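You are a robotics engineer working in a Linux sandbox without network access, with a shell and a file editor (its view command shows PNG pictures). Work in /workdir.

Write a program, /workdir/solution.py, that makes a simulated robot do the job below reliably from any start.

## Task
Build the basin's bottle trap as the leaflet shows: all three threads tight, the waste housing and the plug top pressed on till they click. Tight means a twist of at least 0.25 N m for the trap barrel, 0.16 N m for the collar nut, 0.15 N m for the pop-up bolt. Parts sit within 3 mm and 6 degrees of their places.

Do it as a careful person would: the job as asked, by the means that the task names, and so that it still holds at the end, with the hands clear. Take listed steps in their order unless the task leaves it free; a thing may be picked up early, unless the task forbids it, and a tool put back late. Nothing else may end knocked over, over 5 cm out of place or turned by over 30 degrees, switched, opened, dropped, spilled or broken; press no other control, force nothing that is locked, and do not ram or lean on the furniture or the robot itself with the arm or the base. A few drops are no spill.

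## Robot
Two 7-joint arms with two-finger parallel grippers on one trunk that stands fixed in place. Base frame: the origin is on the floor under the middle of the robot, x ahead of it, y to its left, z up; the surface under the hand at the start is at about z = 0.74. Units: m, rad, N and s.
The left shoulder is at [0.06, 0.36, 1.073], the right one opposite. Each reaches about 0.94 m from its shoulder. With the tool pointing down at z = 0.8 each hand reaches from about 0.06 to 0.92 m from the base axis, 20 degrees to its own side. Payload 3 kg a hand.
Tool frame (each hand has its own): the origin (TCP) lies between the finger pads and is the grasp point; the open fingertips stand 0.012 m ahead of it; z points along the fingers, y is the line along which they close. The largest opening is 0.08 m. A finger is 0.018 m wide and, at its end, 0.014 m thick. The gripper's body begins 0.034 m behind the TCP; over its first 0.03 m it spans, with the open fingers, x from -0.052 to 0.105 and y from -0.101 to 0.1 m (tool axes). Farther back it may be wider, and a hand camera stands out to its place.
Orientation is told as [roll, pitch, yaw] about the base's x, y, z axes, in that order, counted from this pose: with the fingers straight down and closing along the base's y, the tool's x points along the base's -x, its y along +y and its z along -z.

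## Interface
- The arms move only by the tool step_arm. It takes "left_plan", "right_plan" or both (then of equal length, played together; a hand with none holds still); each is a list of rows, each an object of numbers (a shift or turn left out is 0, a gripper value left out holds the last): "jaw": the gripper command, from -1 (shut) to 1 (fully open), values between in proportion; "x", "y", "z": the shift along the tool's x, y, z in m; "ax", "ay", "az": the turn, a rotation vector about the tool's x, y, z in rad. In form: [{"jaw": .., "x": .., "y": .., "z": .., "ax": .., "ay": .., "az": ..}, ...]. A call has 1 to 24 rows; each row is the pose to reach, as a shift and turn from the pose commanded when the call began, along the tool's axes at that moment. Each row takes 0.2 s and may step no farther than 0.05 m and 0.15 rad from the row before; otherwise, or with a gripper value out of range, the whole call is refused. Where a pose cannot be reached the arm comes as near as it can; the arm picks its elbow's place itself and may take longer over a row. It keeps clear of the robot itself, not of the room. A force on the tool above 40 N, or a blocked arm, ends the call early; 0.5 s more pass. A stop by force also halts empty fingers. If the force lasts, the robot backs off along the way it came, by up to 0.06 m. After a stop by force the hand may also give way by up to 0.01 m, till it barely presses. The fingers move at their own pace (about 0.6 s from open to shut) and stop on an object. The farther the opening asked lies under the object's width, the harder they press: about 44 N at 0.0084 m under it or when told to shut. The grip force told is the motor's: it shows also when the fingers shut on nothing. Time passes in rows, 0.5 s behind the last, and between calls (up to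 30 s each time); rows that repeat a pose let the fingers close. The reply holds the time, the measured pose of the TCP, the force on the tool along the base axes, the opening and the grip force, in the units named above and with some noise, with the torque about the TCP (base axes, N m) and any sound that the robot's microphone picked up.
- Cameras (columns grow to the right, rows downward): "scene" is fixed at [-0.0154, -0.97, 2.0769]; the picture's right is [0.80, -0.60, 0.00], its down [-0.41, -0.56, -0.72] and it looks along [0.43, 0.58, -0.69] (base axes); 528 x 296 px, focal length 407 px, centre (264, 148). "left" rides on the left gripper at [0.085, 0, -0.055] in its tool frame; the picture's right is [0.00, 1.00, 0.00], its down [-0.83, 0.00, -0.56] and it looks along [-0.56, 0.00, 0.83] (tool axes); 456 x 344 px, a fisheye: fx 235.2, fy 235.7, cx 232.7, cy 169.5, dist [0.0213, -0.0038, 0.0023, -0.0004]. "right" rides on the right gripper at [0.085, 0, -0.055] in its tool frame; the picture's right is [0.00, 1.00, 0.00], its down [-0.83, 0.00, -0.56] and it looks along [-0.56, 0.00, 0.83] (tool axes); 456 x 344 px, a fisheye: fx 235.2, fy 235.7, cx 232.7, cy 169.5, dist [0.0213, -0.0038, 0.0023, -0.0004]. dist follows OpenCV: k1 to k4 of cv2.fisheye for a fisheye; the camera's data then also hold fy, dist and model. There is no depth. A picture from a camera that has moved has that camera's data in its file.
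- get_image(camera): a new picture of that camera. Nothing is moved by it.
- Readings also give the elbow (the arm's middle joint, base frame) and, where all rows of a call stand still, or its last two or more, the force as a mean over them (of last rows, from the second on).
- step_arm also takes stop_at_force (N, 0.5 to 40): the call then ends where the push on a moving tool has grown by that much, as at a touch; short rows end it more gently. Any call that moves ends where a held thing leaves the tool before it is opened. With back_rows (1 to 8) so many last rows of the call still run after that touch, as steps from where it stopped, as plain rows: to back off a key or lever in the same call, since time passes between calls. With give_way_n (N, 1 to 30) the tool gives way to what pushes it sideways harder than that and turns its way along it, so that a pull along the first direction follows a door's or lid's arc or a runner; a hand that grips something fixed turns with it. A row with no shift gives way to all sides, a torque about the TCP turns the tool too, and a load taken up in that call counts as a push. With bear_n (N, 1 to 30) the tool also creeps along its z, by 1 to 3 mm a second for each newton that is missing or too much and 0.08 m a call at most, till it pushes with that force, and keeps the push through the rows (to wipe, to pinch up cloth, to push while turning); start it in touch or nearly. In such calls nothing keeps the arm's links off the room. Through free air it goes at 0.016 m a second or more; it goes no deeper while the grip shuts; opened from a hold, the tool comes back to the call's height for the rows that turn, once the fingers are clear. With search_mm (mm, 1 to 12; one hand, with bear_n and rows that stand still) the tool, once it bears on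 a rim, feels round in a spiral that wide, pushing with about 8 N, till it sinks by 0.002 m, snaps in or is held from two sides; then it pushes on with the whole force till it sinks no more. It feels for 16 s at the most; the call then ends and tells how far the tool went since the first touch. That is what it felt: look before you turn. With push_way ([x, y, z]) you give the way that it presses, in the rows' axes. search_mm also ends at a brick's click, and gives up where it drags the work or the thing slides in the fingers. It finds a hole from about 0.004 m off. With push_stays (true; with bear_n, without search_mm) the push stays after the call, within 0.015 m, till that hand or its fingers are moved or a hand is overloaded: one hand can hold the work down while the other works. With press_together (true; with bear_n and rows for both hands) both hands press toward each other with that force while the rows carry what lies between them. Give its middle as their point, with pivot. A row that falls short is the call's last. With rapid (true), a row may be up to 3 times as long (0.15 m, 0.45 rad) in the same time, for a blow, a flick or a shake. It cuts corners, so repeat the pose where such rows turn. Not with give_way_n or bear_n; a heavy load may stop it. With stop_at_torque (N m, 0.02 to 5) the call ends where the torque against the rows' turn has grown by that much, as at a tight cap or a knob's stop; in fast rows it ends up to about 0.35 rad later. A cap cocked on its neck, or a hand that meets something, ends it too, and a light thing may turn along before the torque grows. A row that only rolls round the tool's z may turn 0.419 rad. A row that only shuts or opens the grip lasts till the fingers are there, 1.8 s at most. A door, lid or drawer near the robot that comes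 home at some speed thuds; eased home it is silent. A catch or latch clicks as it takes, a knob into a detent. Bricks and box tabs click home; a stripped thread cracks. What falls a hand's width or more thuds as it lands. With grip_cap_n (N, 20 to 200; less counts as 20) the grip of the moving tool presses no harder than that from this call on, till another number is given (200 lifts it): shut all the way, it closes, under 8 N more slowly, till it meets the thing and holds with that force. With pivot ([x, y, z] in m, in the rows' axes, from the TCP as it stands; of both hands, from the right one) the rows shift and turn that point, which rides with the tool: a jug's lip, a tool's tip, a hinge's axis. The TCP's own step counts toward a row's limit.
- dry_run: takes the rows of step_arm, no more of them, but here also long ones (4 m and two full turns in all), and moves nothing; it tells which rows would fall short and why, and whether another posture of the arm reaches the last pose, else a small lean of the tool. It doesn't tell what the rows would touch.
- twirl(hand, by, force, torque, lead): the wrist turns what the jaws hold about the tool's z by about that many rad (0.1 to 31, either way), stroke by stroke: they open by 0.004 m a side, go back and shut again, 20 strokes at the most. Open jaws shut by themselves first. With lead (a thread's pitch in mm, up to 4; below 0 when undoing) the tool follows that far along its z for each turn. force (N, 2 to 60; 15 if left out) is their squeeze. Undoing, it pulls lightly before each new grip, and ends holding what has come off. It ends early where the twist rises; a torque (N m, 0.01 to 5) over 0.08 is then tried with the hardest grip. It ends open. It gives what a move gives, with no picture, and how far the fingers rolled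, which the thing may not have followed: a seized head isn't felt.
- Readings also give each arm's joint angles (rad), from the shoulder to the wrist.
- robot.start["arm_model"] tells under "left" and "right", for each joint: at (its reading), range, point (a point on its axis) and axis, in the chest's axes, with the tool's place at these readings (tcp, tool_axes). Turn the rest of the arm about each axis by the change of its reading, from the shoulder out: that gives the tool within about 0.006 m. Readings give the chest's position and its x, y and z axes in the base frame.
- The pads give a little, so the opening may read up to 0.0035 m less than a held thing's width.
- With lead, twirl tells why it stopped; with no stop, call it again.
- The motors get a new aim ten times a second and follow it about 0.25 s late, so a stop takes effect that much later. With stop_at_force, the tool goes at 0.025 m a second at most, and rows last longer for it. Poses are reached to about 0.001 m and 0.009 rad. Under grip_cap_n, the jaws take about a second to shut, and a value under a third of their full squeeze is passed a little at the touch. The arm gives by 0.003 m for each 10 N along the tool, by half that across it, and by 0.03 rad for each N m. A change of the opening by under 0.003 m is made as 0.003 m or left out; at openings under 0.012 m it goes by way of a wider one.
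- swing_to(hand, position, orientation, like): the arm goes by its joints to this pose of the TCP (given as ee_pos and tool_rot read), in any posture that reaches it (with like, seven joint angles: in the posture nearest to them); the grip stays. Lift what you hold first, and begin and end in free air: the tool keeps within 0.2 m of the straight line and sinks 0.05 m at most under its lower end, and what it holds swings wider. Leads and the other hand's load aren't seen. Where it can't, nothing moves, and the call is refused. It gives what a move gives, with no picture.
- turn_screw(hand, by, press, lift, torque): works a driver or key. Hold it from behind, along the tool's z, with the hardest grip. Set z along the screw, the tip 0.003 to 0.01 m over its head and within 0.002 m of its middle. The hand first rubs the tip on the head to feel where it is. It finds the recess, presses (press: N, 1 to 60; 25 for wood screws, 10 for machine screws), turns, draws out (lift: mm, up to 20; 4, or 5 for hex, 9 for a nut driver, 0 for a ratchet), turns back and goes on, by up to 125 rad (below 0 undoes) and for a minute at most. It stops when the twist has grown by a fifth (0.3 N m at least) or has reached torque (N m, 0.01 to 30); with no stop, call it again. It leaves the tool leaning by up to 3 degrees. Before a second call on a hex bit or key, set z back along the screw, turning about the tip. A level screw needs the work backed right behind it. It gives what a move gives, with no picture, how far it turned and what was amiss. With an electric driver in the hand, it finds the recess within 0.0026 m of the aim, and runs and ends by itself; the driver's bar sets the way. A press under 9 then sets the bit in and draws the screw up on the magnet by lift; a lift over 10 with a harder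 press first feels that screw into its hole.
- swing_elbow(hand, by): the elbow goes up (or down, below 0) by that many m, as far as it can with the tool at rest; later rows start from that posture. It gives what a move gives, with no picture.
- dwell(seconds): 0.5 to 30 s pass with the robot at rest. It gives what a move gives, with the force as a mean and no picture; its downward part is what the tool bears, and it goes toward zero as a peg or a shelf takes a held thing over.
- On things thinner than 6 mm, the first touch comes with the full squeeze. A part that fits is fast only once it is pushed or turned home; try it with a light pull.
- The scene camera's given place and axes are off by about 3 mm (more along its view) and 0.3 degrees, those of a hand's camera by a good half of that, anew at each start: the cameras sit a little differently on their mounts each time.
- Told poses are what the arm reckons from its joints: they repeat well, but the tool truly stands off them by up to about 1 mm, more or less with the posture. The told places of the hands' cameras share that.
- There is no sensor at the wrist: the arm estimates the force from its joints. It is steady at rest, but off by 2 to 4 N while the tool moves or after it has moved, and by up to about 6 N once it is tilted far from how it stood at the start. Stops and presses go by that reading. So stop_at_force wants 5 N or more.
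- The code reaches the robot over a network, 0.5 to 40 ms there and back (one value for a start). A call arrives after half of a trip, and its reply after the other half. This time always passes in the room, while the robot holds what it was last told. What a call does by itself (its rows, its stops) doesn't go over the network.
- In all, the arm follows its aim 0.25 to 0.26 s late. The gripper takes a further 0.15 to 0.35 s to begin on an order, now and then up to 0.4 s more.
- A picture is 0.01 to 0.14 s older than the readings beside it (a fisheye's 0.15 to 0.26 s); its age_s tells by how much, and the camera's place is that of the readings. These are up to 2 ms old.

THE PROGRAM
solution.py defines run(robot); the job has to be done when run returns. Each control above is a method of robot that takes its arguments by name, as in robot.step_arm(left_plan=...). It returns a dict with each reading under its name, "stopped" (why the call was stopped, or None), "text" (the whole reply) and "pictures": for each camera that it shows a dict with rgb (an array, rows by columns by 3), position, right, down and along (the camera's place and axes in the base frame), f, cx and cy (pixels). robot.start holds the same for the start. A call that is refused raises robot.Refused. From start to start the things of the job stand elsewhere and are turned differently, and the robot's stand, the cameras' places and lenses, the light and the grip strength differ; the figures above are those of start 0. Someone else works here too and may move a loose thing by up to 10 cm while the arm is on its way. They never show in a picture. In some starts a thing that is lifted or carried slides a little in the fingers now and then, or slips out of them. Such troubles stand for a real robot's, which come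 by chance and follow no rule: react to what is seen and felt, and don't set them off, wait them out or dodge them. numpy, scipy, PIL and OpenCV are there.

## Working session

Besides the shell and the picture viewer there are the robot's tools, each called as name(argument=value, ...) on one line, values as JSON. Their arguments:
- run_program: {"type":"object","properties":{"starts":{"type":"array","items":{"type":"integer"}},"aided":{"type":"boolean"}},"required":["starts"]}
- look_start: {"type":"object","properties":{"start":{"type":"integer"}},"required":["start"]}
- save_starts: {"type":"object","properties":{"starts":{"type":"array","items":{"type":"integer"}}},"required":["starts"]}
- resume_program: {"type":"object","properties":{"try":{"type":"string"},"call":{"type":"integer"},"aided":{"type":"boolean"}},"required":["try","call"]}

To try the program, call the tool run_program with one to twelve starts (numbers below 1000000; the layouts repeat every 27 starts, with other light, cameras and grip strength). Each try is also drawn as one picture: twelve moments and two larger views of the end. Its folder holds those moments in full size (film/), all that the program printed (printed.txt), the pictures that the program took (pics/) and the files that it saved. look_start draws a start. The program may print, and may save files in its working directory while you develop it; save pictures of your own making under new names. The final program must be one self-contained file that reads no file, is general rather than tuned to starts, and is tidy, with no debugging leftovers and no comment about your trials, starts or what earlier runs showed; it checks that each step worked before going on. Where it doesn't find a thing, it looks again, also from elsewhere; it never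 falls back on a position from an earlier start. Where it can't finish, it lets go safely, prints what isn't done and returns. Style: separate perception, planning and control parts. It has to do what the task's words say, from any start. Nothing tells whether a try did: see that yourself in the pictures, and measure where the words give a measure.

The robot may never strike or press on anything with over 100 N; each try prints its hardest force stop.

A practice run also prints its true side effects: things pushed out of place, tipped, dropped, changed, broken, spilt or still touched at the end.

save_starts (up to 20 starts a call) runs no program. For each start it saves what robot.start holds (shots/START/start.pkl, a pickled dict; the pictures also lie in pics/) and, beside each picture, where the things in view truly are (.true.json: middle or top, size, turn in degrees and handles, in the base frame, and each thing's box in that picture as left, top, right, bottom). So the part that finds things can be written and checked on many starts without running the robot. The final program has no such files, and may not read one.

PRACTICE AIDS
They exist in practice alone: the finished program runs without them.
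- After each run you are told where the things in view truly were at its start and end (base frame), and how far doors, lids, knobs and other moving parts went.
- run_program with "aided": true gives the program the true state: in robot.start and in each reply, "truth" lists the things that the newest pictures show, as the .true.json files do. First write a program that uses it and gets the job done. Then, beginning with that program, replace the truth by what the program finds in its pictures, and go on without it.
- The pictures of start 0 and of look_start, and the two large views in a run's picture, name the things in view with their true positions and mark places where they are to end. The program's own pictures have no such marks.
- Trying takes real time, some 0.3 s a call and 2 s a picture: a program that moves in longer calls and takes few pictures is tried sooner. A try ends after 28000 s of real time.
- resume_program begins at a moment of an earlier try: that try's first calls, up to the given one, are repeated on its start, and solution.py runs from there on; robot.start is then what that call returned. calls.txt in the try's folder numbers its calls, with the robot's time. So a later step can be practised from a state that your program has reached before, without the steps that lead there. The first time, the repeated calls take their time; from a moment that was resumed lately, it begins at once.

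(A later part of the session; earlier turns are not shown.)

View /workdir/tmp/a.png

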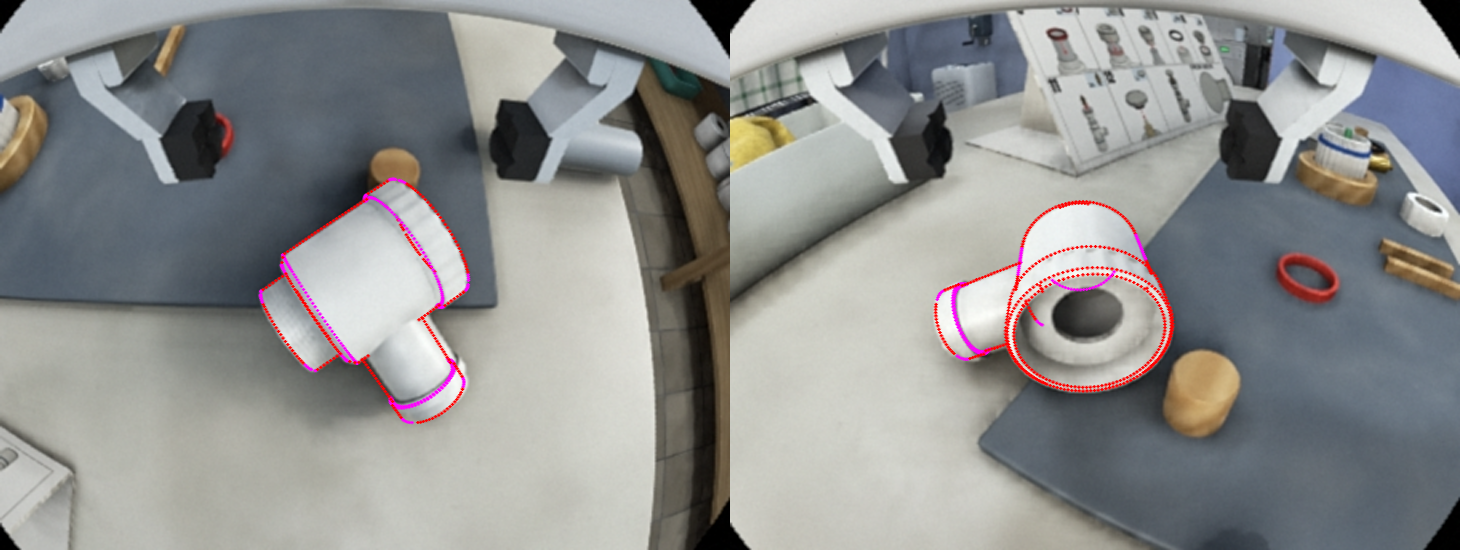

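```bash
cd /workdir && wc -l src/*.py && cat src/50_control.py
```

```text
   257 src/10_geometry.py
   245 src/20_shapes.py
   519 src/30_perception.py
   606 src/40_planning.py
   420 src/50_control.py
   681 src/60_job.py
  2728 total


# ======================================================================
# Control
# ======================================================================

ROWS, ROW_SHIFT, ROW_TURN, ROW_ROLL = 24, 0.04, 0.13, 0.4
TWIST_STEP, TWIST_MARGIN, GIVE = 0.14, 1.3, 0.03
TOUCH, FIRM_SQUEEZE, RING_SQUEEZE = 7.0, 200, 20
PARKED = {"left": Pose([0.52, 0.45, 1.0], DOWN), "right": Pose([0.52, -0.45, 1.0], DOWN)}


class Setback(Exception):
    """A move or a check went wrong; the step starts anew from what is then seen."""


def rows_through(poses):
    """Each pose as a shift and a turn; a turn grows past half a circle where the poses go on that way."""
    rows, last = [], np.zeros(3)
    for pose in poses:
        vector = turn_of(pose.R)
        last = min(vector, vector - 2 * np.pi * unit(vector), key=lambda choice: np.linalg.norm(choice - last))
        rows.append(np.r_[pose.t, last])
    return np.array(rows)


def plan_of(rows):
    return [dict(zip(("x", "y", "z", "ax", "ay", "az"), map(float, row))) for row in rows]


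def paced(path, step):
    """Poses one row apart along a path, gathering speed at its start and losing it toward its end."""
    gaps = np.array([a.gap(b) for a, b in pairwise(path)])
    marks = np.r_[0, np.cumsum((gaps / (step, ROW_TURN)).max(axis=1) + 1e-9)]
    speeds = np.zeros(0)
    while speeds.sum() < marks[-1]:
        k = np.arange(len(speeds) + 1)
        speeds = np.minimum(np.minimum(0.4 * (k + 1), 0.15 * (k[::-1] + 1) ** 1.4 + 0.0015 / step), 1)
    places = np.interp(np.cumsum(speeds) / speeds.sum() * marks[-1], marks, np.arange(len(path)))
    firsts = np.minimum(places.astype(int), len(path) - 2)
    return [path[i].toward(path[i + 1], place - i) for i, place in zip(firsts, places)]


class Rig:
    """The robot's controls and readings, in terms of poses."""

    def __init__(self, robot):
        self.robot, self.readings, self.clicks = robot, dict(robot.start), 0
        self.mounts = {hand: Pose() for hand in HANDS}

    def call(self, control, **arguments):
        try:
            reply = getattr(self.robot, control)(**arguments)
        except self.robot.Refused as refusal:
            raise Setback(f"{control} was refused: {refusal}") from refusal
        self.readings.update(reply)
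        self.clicks += "heard" in reply["text"] and any(word in reply["text"] for word in ("snap", "click"))
        return reply

    def pose(self, hand):
        R = Rotation.from_euler("xyz", self.readings[f"{hand}_tool_rot"]).as_matrix() @ DOWN
        return Pose(self.readings[f"{hand}_ee_pos"], R)

    def width(self, hand):
        return self.readings[f"{hand}_width"]

    def force(self, hand):
        return np.array(self.readings[f"{hand}_contact_force"])

    def strains(self, hand, axis):
        """Three measures of the twist with which a hand turns a thing clockwise against the other hand.

        They are the torque on the one, the moment on the other about the thing's axis, and how far that one gives.
        """
        side = other(hand)
        torques = {each: self.readings[f"{each}_wrist_torque"][2] for each in HANDS}
        moment = torques[side] + np.cross(self.pose(side).t - axis, self.force(side))[2]
        return np.array([torques[hand], -moment, -azimuth(self.pose(side).axis) / GIVE])

    def look(self, hand):
        time.sleep(0.3)
        picture = self.call("get_image", camera=hand)["pictures"][hand]
        return View(picture, hand, self.pose(hand), self.width(hand), self.mounts)

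    def step(self, hand, rows, stop_at_force=None):
        """Plays rows from the pose last commanded. Returns whether the touch that was asked for ended them."""
        guard = {"stop_at_force": stop_at_force} if stop_at_force else {}
        stopped = self.call("step_arm", **{f"{hand}_plan": plan_of(rows)}, **guard)["stopped"]
        if stopped and not (stop_at_force and "as was asked" in stopped):
            raise Setback(stopped)
        return bool(stopped)

    def follow(self, hand, poses, stop_at_force=None):
        """Takes the tool through poses one row apart. Returns whether a touch ended the way."""
        while poses:
            back = self.pose(hand).inverse()
            rows = rows_through([back @ pose for pose in poses[:ROWS]])
            leaps = np.linalg.norm(np.diff(rows[:, 3:], axis=0), axis=1) > 0.148
            count = leaps.argmax() + 1 if leaps.any() else len(rows)
            if self.step(hand, rows[:count], stop_at_force):
                return True
            distance, angle = self.pose(hand).gap(poses[count - 1])
            if distance > 0.007 or angle > 0.05:
                raise Setback(f"the {hand} arm fell short of its aim")
            poses = poses[count:]
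        return False

    def move(self, hand, goal, step=ROW_SHIFT / 2, stop_at_force=None):
        return self.follow(hand, paced([self.pose(hand), goal], step), stop_at_force)

    def trim(self, hand, goal):
        """Corrects what a move has left over, as long as that helps."""
        before = np.inf
        for _ in range(3):
            error = max(np.array(self.pose(hand).gap(goal)) / (0.0005, 0.007))
            if error < 1 or error > 0.8 * before:
                return
            self.move(hand, goal)
            before = error

    def feel(self, hand, goal, step=0.004, force=TOUCH):
        """Moves slowly toward the goal till something stops the hand twice. Returns how far short it stands."""
        short = np.inf
        for _ in range(5):
            touched = self.move(hand, goal, step, force)
            before, short = short, self.pose(hand).gap(goal)[0]
            if not touched or short > before - 0.001:
                break
        return short

    def reaches(self, hand, poses):
        """Whether the arm can follow these poses from where it stands."""
        back = self.pose(hand).inverse()
        picks = np.unique(np.linspace(0, len(poses) - 1, ROWS).round().astype(int))
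        rows = rows_through([back @ poses[i] for i in picks])
        return "fall short" not in self.call("dry_run", **{f"{hand}_plan": plan_of(rows)})["text"]

    def push(self, hand, depth):
        """Lowers the hand's aim, whatever holds the hand back."""
        down = -self.pose(hand).R[2]
        self.step(hand, [np.r_[down * depth * share, 0, 0, 0] for share in (0.5, 1, 1)])

    def swivel(self, hand, angle, sink=0.0):
        """Turns the hand's aim clockwise about the vertical through its pads, and lowers it on the way."""
        down = -self.pose(hand).R[2]
        axis, stride = (Z, ROW_ROLL) if down[2] > 0.9995 else (down, ROW_TURN)
        calls = int(abs(angle) / stride / (ROWS - 3)) + 1
        count = int(abs(angle) / stride / calls + 0.7) + 1
        shares = np.cumsum([0.5] + [1] * (count - 1) + [0.5]) / count / calls
        rows = [np.r_[axis * sink * share + PAD_CENTRE * (Z - turn(axis * angle * share) @ Z), axis * angle * share]
                for share in shares]
        for _ in range(calls):
            self.step(hand, rows)

    def set_jaws(self, hand, opening, squeeze=None):
        """Returns why the fingers were stopped on their way, if they were."""
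        plan = [{"jaw": float(np.clip(opening / 0.04 - 1, -1, 1))}]
        return self.call("step_arm", **{f"{hand}_plan": plan}, **{"grip_cap_n": squeeze} if squeeze else {})["stopped"]

    def grip(self, hand, width, squeeze=FIRM_SQUEEZE):
        """Shuts the fingers and checks that they hold something of this width."""
        for _ in range(2):
            stopped = self.set_jaws(hand, 0.0, squeeze)
            if stopped:
                raise Setback(stopped)
            if self.width(hand) < width + 0.002:
                break
        if not self.holds(hand, width):
            raise Setback(f"the {hand} hand has shut to {self.width(hand):.4f} m, not to {width:.4f} m")

    def holds(self, hand, width):
        return max(width - 0.0045, 0.0018) < self.width(hand) < width + 0.003

    def swing(self, hand, goal, joints):
        angles = Rotation.from_matrix(goal.R @ DOWN).as_euler("xyz")
        self.call("swing_to", hand=hand, position=goal.t.tolist(), orientation=angles.tolist(), like=joints.tolist())


# What a hand has taken: the part, how the hand holds it now, and how it rested before.
Load = namedtuple("Load", "name grasp rested")
# Places round the aim at which a part is tried when it lands on a rim.
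TRIALS = [np.zeros(3)] + [radius * heading(k * np.pi / 3 + twist)
                          for radius, twist in ((0.0013, 0), (0.0026, np.pi / 6)) for k in (0, 3, 1, 4, 2, 5)]


class Hands:
    """Moves of the hands among the things: travelling, taking, putting, pressing and turning."""

    def __init__(self, rig, planner, world):
        self.rig, self.planner, self.world = rig, planner, world
        self.loads, self.at_work = dict.fromkeys(HANDS), dict.fromkeys(HANDS, True)

    @contextmanager
    def trying(self, hand, tool):
        """Has later plans shun this pose of the hand if what is done there ends in a setback."""
        try:
            yield
        except Setback:
            self.planner.shunned.append((hand, tool))
            raise

    def travel(self, hand, goal, opening=None, near=(), alone=True):
        """Takes a hand through the air to a pose; unless told otherwise, the other hand first leaves the board."""
        rig, load = self.rig, self.loads[hand]
        if alone and self.at_work[other(hand)] and not self._leave(other(hand)):
            self.park_both()
        if opening is not None and abs(rig.width(hand) - opening) > 0.002:
            rig.set_jaws(hand, opening)
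        with self.trying(hand, goal):
            while not self._take_route(hand, goal, near):
                if not self.at_work[hand]:
                    raise Setback(f"the {hand} hand has no free way")
                self.park(hand)
        if load and not rig.holds(hand, load.grasp.width):
            raise Setback(f"the {load.name} is no longer held")

    def _take_route(self, hand, goal, near):
        rig, load, world = self.rig, self.loads[hand], self.world
        skin = load.grasp.tool.local(SHAPES[load.name].skin[::3]) if load else None
        beside = (rig.pose(other(hand)), rig.width(other(hand)))
        routes = self.planner.routes(world, hand, rig.pose(hand), goal, rig.width(hand), skin, near, beside)
        for legs in islice(routes, 10):
            starts = [rig.pose(hand)] + [leg[-1] for leg in legs]
            poses = [pose for start, leg in zip(starts, legs) for pose in paced([start, *leg], ROW_SHIFT)]
            if rig.reaches(hand, poses):
                self.at_work[hand] = True
                rig.follow(hand, poses)
                return True
        return False

    def park(self, hand):
        if not self._leave(hand):
            raise Setback(f"the {hand} hand has no free way off the board")

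    def park_both(self):
        """Takes both hands off the board; one may have to wait for the other."""
        for hand in [hand for hand in HANDS if not self._leave(hand)]:
            self.park(hand)

    def _leave(self, hand):
        """Takes a hand off the board and brings its arm back to an easy posture. Returns whether it had a way."""
        rig, goal = self.rig, PARKED[hand]
        if not self._take_route(hand, goal, ()):
            pose = rig.pose(hand)
            inward = 0.06 * unit((self.planner.arms[hand].shoulder - pose.t) * (1, 1, 0))
            ways = [pose.shifted(shift).at_height(max(pose.t[2], z))
                    for z in (1.08, 1.03) for shift in (2 * inward, inward, 0 * Z)]
            if not any(self._take_route(hand, way, ()) for way in ways):
                return False
        easy = self.planner.arms[hand].solve([goal])[2][0]
        if np.abs(rig.readings[f"{hand}_joint angles"] - easy).max() > 0.25:
            rig.swing(hand, goal, easy)
        self.at_work[hand] = False
        return True

    def close_in(self, hand, tool, grasp, squeeze=FIRM_SQUEEZE):
        """Brings the open fingers from a hover round a part, and shuts them."""
        with self.trying(hand, tool):
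            self.rig.move(hand, tool.backed(0.035), 0.01)
            self.feel_in(hand, tool.backed(0.035), tool)
            self.rig.grip(hand, grasp.width, squeeze)

    def feel_in(self, hand, start, tool):
        """Takes the open fingers from a start straight to where they are round a part."""
        self.rig.trim(hand, start)
        if self.rig.feel(hand, tool) > 0.003:
            raise Setback("something is in the fingers' way")
        self.rig.trim(hand, tool)

    def take(self, hand, name, grasp):
        """Grips a part from a hover over it and lifts it a little."""
        tool = self.world.things[name] @ grasp.tool
        self.close_in(hand, tool, grasp, RING_SQUEEZE if name in RINGS else FIRM_SQUEEZE)
        self.loads[hand] = Load(name, grasp, self.world.things.pop(name))
        self.rig.move(hand, tool.shifted(0.03 * Z), 0.01)

    def load_pose(self, hand):
        return self.rig.pose(hand) @ self.loads[hand].grasp.tool.inverse()

    def hold_as(self, hand, held):
        """Notes the pose that a hand's load has in its tool frame."""
        load = self.loads[hand]
        self.loads[hand] = load._replace(grasp=load.grasp._replace(tool=held.inverse()))

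    def let_go(self, hand, opening, back=HOVER):
        """Opens the fingers and draws them back along themselves."""
        self.rig.set_jaws(hand, opening)
        self.loads[hand] = None
        self.rig.move(hand, self.rig.pose(hand).backed(back), 0.012)

    def lower(self, hand, tool, entry, slack):
        """Lowers what a hand holds to where the tool has this pose; entry is how far above that it may meet a rim.

        Where it stops more than the slack too high, it is raised and tried a little aside.
        If it comes nearly down at best, it is left there for the cameras to judge.
        """
        stops = []
        for offset in TRIALS:
            stops.append(self.sink(hand, tool.shifted(offset), entry + 0.003, OVERSHOOT))
            if stops[-1] < slack:
                return
        if min(stops) > 0.0045:
            raise Setback("the part does not go down to its place")
        self.sink(hand, tool.shifted(TRIALS[np.argmin(stops)]), entry + 0.003, OVERSHOOT)

    def sink(self, hand, tool, above, below):
        """Feels down from above a pose to below it. Returns how far over the pose the hand is stopped."""
        rig, start = self.rig, tool.shifted(above * Z)
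        if rig.pose(hand).t[2] < start.t[2] - 0.001:
            rig.move(hand, rig.pose(hand).at_height(start.t[2]), 0.01)
        if rig.feel(hand, start) > 0.003:
            raise Setback("something is in the part's way")
        rig.trim(hand, start)
        rig.feel(hand, tool.shifted(-below * Z), 0.003)
        return rig.pose(hand).t[2] - tool.t[2]

    def hook_over(self, hand, tool, ring):
        """Lowers a ring that is held by its wall over a rim, its far side first and deepest.

        Returns whether the arm reaches that.
        """
        rig, inward = self.rig, unit((ring.t - tool.t) * (1, 1, 0))
        steep, slight = (tool.turned(dip * np.cross(Z, inward), tool.at_height(ring.t[2]).t) for dip in (0.17, 0.08))
        beyond = steep.shifted(0.0018 * inward + 0.0065 * Z)
        if not rig.reaches(hand, [beyond.shifted(0.01 * Z), beyond]):
            return False
        self.sink(hand, beyond, 0.01, 0.0)
        for goal in (steep.shifted(0.0055 * Z), slight.shifted(0.002 * Z), slight.shifted(-OVERSHOOT * Z)):
            rig.feel(hand, goal, 0.002)
        return True

    def pass_over(self, giver, part, grasp):
        """Holds a load out in this pose, takes it with the other hand and draws the first one back."""
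        rig, taker, (name, given, _) = self.rig, other(giver), self.loads[giver]
        self.travel(giver, part @ given.tool)
        rig.trim(giver, part @ given.tool)
        tool = part @ grasp.tool
        self.travel(taker, tool.backed(SIDE_HOVER), grasp.opening, alone=False)
        try:
            self.close_in(taker, tool, grasp)
        except Setback:
            self.let_go(taker, grasp.opening, SIDE_HOVER)
            raise
        self.loads[taker] = Load(name, grasp, Pose())
        self.let_go(giver, release_opening(given), SIDE_HOVER)

    def press(self, hand, tool, force, till_click=False):
        """Presses with the fingertips on what lies at the tool's pose. Returns whether it clicked."""
        rig, clicks, pushed = self.rig, self.rig.clicks, 0.0
        rig.move(hand, tool.shifted(0.008 * Z), 0.01)
        rig.trim(hand, tool.shifted(0.008 * Z))
        unloaded = rig.force(hand)[2]
        rig.feel(hand, tool.shifted(-0.012 * Z), 0.003)
        try:
            while rig.force(hand)[2] - unloaded < force and pushed < 0.04 and not (till_click and rig.clicks > clicks):
                rig.push(hand, 0.0025)
                pushed += 0.0025
        finally:
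            rig.push(hand, -pushed - 0.002)
            rig.move(hand, tool.shifted(HOVER * Z), 0.012)
        return rig.clicks > clicks

    def stroke_start(self, name, sweep):
        return Pose(self.world.things[name].t) @ sweep.first

    def come_round(self, name, sweep):
        """Brings the open fingers from a hover down round a part, ready for a stroke."""
        tool = self.stroke_start(name, sweep)
        with self.trying(sweep.hand, tool):
            self.feel_in(sweep.hand, tool.shifted(HOVER * Z), tool)

    def rise_from(self, name, hand):
        """Opens the fingers round a part on the trap and lifts them off."""
        self.rig.set_jaws(hand, HOLDS[name][0] + 0.012)
        self.rig.move(hand, self.rig.pose(hand).shifted(HOVER * Z), 0.012)

    def swing_back(self, name, sweep, angle):
        """Opens the fingers after a stroke and turns them back to its start."""
        self.rig.set_jaws(sweep.hand, HOLDS[name][0] + 0.012)
        self.rig.swivel(sweep.hand, -angle, -0.001)
        self.rig.trim(sweep.hand, self.stroke_start(name, sweep))

    def wind(self, name, sweep, angle):
        """Turns a threaded part clockwise, stroke by stroke, and leans on it so that the thread bites."""
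        rig, hand, thread, lean = self.rig, sweep.hand, THREADS[name], 0.006
        strokes = int(np.ceil(angle / sweep.angle))
        for stroke in range(strokes):
            if stroke:
                self.swing_back(name, sweep, angle / strokes)
            lead = np.clip(self.world.proud(name), 0, thread.pitch * angle / strokes / (2 * np.pi))
            rig.grip(hand, HOLDS[name][0], 30)
            rig.push(hand, lean)
            height = rig.pose(hand).t[2]
            rig.swivel(hand, angle / strokes, lead)
            sunk = np.clip(height - rig.pose(hand).t[2] + 0.0003, 0, lead)
            rig.push(hand, sunk - lead - lean)
            self.world.things[name] = self.world.things[name].shifted(-sunk * Z)

    def twist(self, name, sweep):
        """Twists a part against the other hand till the twist has thrice been high. Returns how high it was.

        The squeeze is so light that the fingers slip before the thread is overloaded; it grows if they slip too soon.
        """
        rig, hand, thread, axis = self.rig, sweep.hand, THREADS[name], self.world.things[name].t
        steps, squeeze = max(int(min(sweep.angle, 1.8) / TWIST_STEP), 1), thread.squeeze
        rig.call("dwell", seconds=0.5)
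        unloaded, twists, level = rig.strains(hand, axis), [0.0, 0.0], 0.0
        for stroke in range(int(12 / (steps * TWIST_STEP)) + 1):
            if stroke:
                self.swing_back(name, sweep, steps * TWIST_STEP)
            rig.grip(hand, HOLDS[name][0], squeeze)
            for _ in range(steps):
                rig.swivel(hand, TWIST_STEP)
                twists.append(np.median(rig.strains(hand, axis) - unloaded))
                level = sorted(twists[-8:])[-3]
                if level > TWIST_MARGIN * thread.twist:
                    return level
            if level > 0.7 * thread.twist:
                squeeze = min(1.25 * squeeze, FIRM_SQUEEZE)
        return level
```

```bash
cd /workdir && sed -n 1,330p src/60_job.py
```

```text
# ======================================================================
# The job
# ======================================================================

# Where each hand stands to look over the table, and the region in which the board is sought.
LOOKOUTS = {"right": ((0.704, -0.06), (0.754, -0.22), (0.704, -0.38)),
            "left": ((0.704, 0.42), (0.754, 0.26), (0.704, 0.10))}
LOOKOUT_Z, LOOKOUT_PITCH = 0.941, 0.316
BOARD_REGION = (np.array([0.6, -0.25]), np.array([0.93, 0.25]))
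LIKELY = 0.46


class Scout:
    """Takes the hand cameras to where they see the things, and keeps the world up to date."""

    def __init__(self, hands):
        self.hands, self.rig, self.planner, self.world = hands, hands.rig, hands.planner, hands.world
        self.inspected, self.misses = set(), []

    def look_over_table(self, shift=0 * Z):
        views = []
        for hand, places in LOOKOUTS.items():
            for x, y in places:
                tool = Pose([x, y, LOOKOUT_Z], pointing(np.pi, LOOKOUT_PITCH)).shifted(shift)
                for rise in (0.0, 0.05, 0.1):
                    if np.isfinite(self.planner.costs(self.world, hand, [[tool.shifted(rise * Z)]], 0.08)[0]):
                        self.hands.travel(hand, tool.shifted(rise * Z), 0.08)
                        views.append(self.rig.look(hand))
                        break
        return views

    def look_from_all_sides(self):
        """Views of the board's middle with each hand turned four ways."""
        views = []
        for hand, side in zip(HANDS, (1, -1)):
            for yaw in (1.5, 0.2, -1.1, -2.4):
                place = self.world.board(np.array([0, 0.17 * side, 0.137]))
                self.hands.travel(hand, Pose([min(place[0] - 0.03, 0.72), *place[1:]], pointing(np.pi + side * yaw)))
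                views.append(self.rig.look(hand))
        return views

    def table_bounds(self):
        return self.world.board.t[:2] - BOARD_HALF - 0.1, self.world.board.t[:2] + BOARD_HALF + 0.1

    def survey(self):
        """Finds the board, corrects the cameras' mounts and finds all the parts."""
        world = self.world
        for shift in (0 * Z, 0.04 * Z - 0.06 * X):
            views = self.look_over_table(shift)
            board = find_board(views, *BOARD_REGION)
            if board:
                break
        else:
            raise Setback("the board with the holder is not to be seen")
        world.set_board(board)
        score, base = settle("base", Pose(board.t), best_views(views, board.t, 4), world.others())
        if score > DOUBTFUL:
            world.things["base"] = upright(base).at_height(BOARD_Z)
        for name, place in zip(("seal", "gasket"), RAILS):
            self.seek(name, views, board.t[:2] + place - 0.03, board.t[:2] + place + 0.03)
        calibrate(views + self.look_from_all_sides(), world)
        for name in set(RINGS) & set(world.things):
            world.lay(name, world.things[name])
        for name in RESTS:
            if name not in world.things:
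                self.seek(name, views, *self.table_bounds())
        self.inspected = set(filter(world.stands_plainly, world.loose()))

    def seek(self, name, views, low, high, last=None, least=DOUBTFUL):
        """Searches the views for a part, but not where close looks have twice missed it. Returns whether it's found."""
        def refuted(pose):
            return sum(each == name and pose.gap(missed)[0] < 0.02 for each, missed in self.misses) > 1

        score, pose = search(name, views, self.world, low, high, refuted=refuted)
        if score > least:
            self.world.lay(name, as_before(name, last or self.world.board, pose))
            self.inspected.discard(name)
        return score > least

    def look_at(self, point, distance, count=2, views=(), worth=lambda tool: 0.0, **angles):
        """Views of a point from so many different sides, the given views among them. A hand with a load holds still."""
        busy = [hand for hand in HANDS if self.hands.loads[hand]]
        beside = (self.rig.pose(busy[0]), self.rig.width(busy[0])) if busy else None
        options = self.planner.viewpoints(self.world, point, distance, beside, **angles)
        options, views = [option for option in options if option[1] not in busy], list(views)

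        def effort(option):
            cost, hand, tool = option
            sight = unit(point - (tool @ CAMERA).t)
            sameness = sum(max(0.8 - between(sight, unit(point - view.camera.t)), 0) for view in views)
            way, angle = self.rig.pose(hand).gap(tool)
            return cost + way + 0.15 * angle + 0.6 * (not self.hands.at_work[hand]) + 6 * sameness - worth(tool)

        for _ in range(count + 3):
            if not options or len(views) >= count:
                break
            _, hand, tool = min(options, key=effort)
            options = [option for option in options if option[1] != hand or option[2].gap(tool)[1] > 0.3]
            try:
                self.hands.travel(hand, tool, 0.08, alone=not busy)
                views.append(self.rig.look(hand))
            except Setback as setback:
                print(f"No view from there: {setback}")
        return views

    def look_at_load(self, view):
        """A hand's view of its load, and one by the other hand if that has a way there."""
        (name, grasp, _), helper = self.hands.loads[view.hand], other(view.hand)
        self.world.things[name] = view.tool @ grasp.tool.inverse()
        try:
            views = self.look_at(self.world.middle(name), 0.19, 2, [view], pitches=(-18, -34, -50, 90))
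            if self.hands.at_work[helper]:
                self.hands.park(helper)
            return views
        finally:
            del self.world.things[name]

    def check_load(self, view):
        """Takes over how a hand holds its load. Returns how well the view bears that out."""
        name, grasp, _ = self.hands.loads[view.hand]
        score, held = fit_held(name, grasp.tool.inverse(), [view])
        if name in RINGS and score < SURE:
            tipped = fit_slid(name, grasp.tool.inverse(), [view])
            if tipped[0] > 1.3 * score:
                score, held = tipped
        if score > 0.25:
            self.hands.hold_as(view.hand, held)
        return score

    def check_slide(self, view):
        """Like check_load; but where the load seems to have slid, the other hand's camera has to bear that out."""
        name, grasp, _ = self.hands.loads[view.hand]
        held, near = grasp.tool.inverse(), self.check_load(view)
        score, slid = fit_slid(name, held, [view])
        if score > 1.2 * near and (np.array(held.gap(slid)) > (0.002, 0.06)).any():
            views = self.look_at_load(view)
            score, slid = fit_slid(name, held, views)
            if score > max((1.2 if len(views) > 1 else 1.8) * fit_held(name, held, views)[0], 0.25):
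                self.hands.hold_as(view.hand, slid)

    def find(self, name, last):
        """Finds a part that is not where it was thought to be: first round its last pose, then all over the table."""
        if last:
            place = last(SHAPES[name].middle)[:2]
            views = self.look_at(np.r_[place, BOARD_Z + 0.03], 0.25, pitches=(0, 18, 34))
            if self.seek(name, views, place - 0.13, place + 0.13, last, LIKELY):
                return
        for shift in (0 * Z, 0.04 * Z - 0.06 * X):
            if self.seek(name, self.look_over_table(shift), *self.table_bounds(), last):
                return
        raise Setback(f"the {name} is not to be seen")

    def inspect(self, name):
        """Looks closely at a part that does not plainly stand on the board, or that was lost."""
        world, pose, middle = self.world, self.world.things[name], self.world.middle(name)
        if name in self.inspected:
            return
        views = self.look_at(middle, 0.16)
        score, pose = refit(name, pose, views, world) if views else (0.0, pose)
        if score < SURE and views:
            found = search(name, views, world, middle[:2] - 0.025, middle[:2] + 0.025)
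            score, pose = max((score, pose), found, key=itemgetter(0))
        if score < DOUBTFUL:
            self.misses.append((name, world.things[name]))
            raise Setback(f"the {name} is not where it was")
        if name in ("barrel", *HOLDS_UPSIDE_DOWN):
            pose = either_way(name, pose, views, world)[1]
        world.lay(name, as_before(name, world.things[name], pose))
        if name == "bolt":
            self.find_bolt_thread()
        self.inspected.add(name)

    def find_bolt_thread(self):
        """Tells the bolt's two ends apart by the ripple of its thread."""
        world, ripples = self.world, np.zeros((0, 2))
        for distance in (0.075, 0.085, 0.1):
            pose, middle = world.things["bolt"], world.middle("bolt")
            views = self.look_at(middle, distance, 1, pitches=(0, -10, 10), bearings=(0.0, 0.2, 0.4),
                                 worth=lambda tool: -8 * abs(unit((tool @ CAMERA).t - middle) @ pose.axis))
            for view in views:
                score, near = settle("bolt", pose, [view], world.others("bolt"), known=True)
                if score < 0.25:
                    raise Setback("the bolt is not where it was")
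                ends = (near, end_for_end("bolt", squared("bolt", near)))
                ripples = np.r_[ripples, [[thread_ripple(end, view) for end in ends]]]
            foot, head = np.nan_to_num(ripples, nan=0.0).max(axis=0, initial=0.0)
            if max(foot, head) > 2.5 * min(foot, head) > 0:
                break
        if head > foot:
            world.things["bolt"] = squared("bolt", end_for_end("bolt", world.things["bolt"]))

    def confirm(self, name, views):
        """Checks that a loose part still rests as it was seen, and takes over its finer pose."""
        before, middle = self.world.things[name], self.world.middle(name)
        if self.world.is_at_trap(before):
            score, pose = settle(name, before, views, self.world.others(name), AT_HEIGHT, known=True)
        else:
            score, pose = refit(name, before, views, self.world)
        if score < DOUBTFUL:
            raise Setback(f"the {name} is not where it was")
        self.world.things[name] = pose
        if np.linalg.norm(self.world.middle(name) - middle) > 0.008 or before.gap(pose)[1] > 0.25:
            raise Setback(f"the {name} rests otherwise than was thought")

    def aim_at(self, name, views, screens=()):
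        """Takes over the place of a part on the trap, whose height is known. Returns whether the views show it."""
        world = self.world
        score, pose = settle(name, world.things[name], views, [*world.others(name), *screens], AT_HEIGHT, known=True)
        if score > DOUBTFUL:
            world.things[name] = pose
        return score > DOUBTFUL

    def track(self, name, views):
        """Takes over the pose of a part on the trap, at whatever height. Returns whether the views show it."""
        score, pose = fit_on_trap(name, views, self.world) if views else (0.0, None)
        seen = score > SEEN_ON_TRAP.get(name, DOUBTFUL)
        if seen:
            heights = BOARD_Z + np.array([STEPS[name].seat, STEPS[name].rest])
            errors = np.abs(heights - pose.t[2])
            self.world.things[name] = pose.at_height(heights[errors.argmin()]) if errors.min() < 0.0015 else pose
        return seen

    def track_outlet(self, views):
        """Takes over where the barrel's outlet points."""
        score, pose = fit_on_trap("barrel", views, self.world)
        if score > DOUBTFUL:
            self.world.things["barrel"] = Pose(self.world.things["barrel"].t, upright(pose).R)

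    def relocate(self, name, last=None):
        """Finds a part that last had this pose; if that is at the trap or not known, it may sit there."""
        world = self.world
        if not last or world.is_at_trap(last):
            world.things[name] = world.place_for(name, STEPS[name].rest)
            if self.track(name, self.look_at_trap(name, 3)):
                return
        world.things.pop(name, None)
        self.find(name, last)

    def look_at_trap(self, name, count=2, views=()):
        top = self.world.place_for(name, STEPS[name].rest + SHAPES[name].height).t
        return self.look_at(top, 0.16 if name == "barrel" else 0.13, count, views)

    def sees_on_trap(self, name, views=()):
        """Whether a part sits on the trap, as seen from two sides and in doubt from four."""
        for count in (2, 4):
            views = self.look_at_trap(name, count, views)
            if self.track(name, views) and self.world.is_put_on(name):
                return True
        return False


class Job:
    """The leaflet's steps, each with its checks and its ways out of trouble."""

    def __init__(self, robot):
        self.rig, self.planner, self.world = Rig(robot), Planner(robot.start), World()
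        self.hands = Hands(self.rig, self.planner, self.world)
        self.scout = Scout(self.hands)
        self.handled, self.fastened, self.done = None, set(), []

    def build(self):
        self.attempt(self.scout.survey, "finding the parts")
        for name in STEPS:
            if name == "sieve":
                self.clear_ahead()
            self.attempt(partial(self.build_up_to, name), f"fitting the {name}")

    def build_up_to(self, last):
        """Does the steps up to this part's that are not done, or that have come undone."""
        while last not in self.done:
            name = list(STEPS)[len(self.done)]
            self.install(name)
            self.done.append(name)

    def attempt(self, action, what, tries=12):
        """Does something till it works, setting things right after each setback."""
        self.planner.shunned.clear()
        for k in range(tries):
            try:
                if k:
                    self.recover()
                return action()
            except Setback as setback:
                print(f"While {what}: {setback}")
        raise Setback(f"gave up {what}")

    def free_hands(self):
        """Sets down what the hands carry and draws them back from what they touch."""
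        rig, hands = self.rig, self.hands
        for hand in sorted(HANDS, key=lambda hand: (hands.loads[hand] is not None, -rig.pose(hand).axis[2])):
            load = hands.loads[hand]
            if load and rig.holds(hand, load.grasp.width):
                self.raise_load(hand)
                self.set_down(hand)
            elif hands.at_work[hand]:
                width = load.grasp.opening if load else rig.width(hand)
                gripping = rig.readings[f"{hand}_finger_force"] > 8 and width > 0.002
                near = min(self.planner.hand_room(self.world, [rig.pose(hand)], width)[:2]) < 0.01
                if load or gripping or near:
                    hands.let_go(hand, min(width + 0.009 * gripping, 0.08), 0.04)

    def recover(self):
        """Frees the hands and finds the part that was being handled; after trouble at the trap, checks the trap."""
        world, name = self.world, self.handled
        carried = (self.hands.load_pose(hand) for hand in HANDS if self.hands.loads[hand])
        last = world.things.get(name) or next(carried, None)
        self.free_hands()
        if name in self.fastened:
            self.check_fastened(name)
        elif name:
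            world.built = [built for built in world.built if built != name]
            if self.handled:
                self.scout.relocate(name, last)
            if last and world.is_at_trap(last) and not world.is_at_trap(world.things[name]):
                self.check_last_step()
        self.handled = None

    def check_last_step(self):
        """Takes the last step back if its part no longer sits right."""
        name = self.done[-1] if self.done else None
        if name in self.fastened:
            self.check_fastened(name)
        elif name and not self.scout.sees_on_trap(name):
            self.world.built.remove(self.done.pop())
            self.handled = name
            self.scout.relocate(name, self.world.board)

    def check_fastened(self, name, views=()):
```

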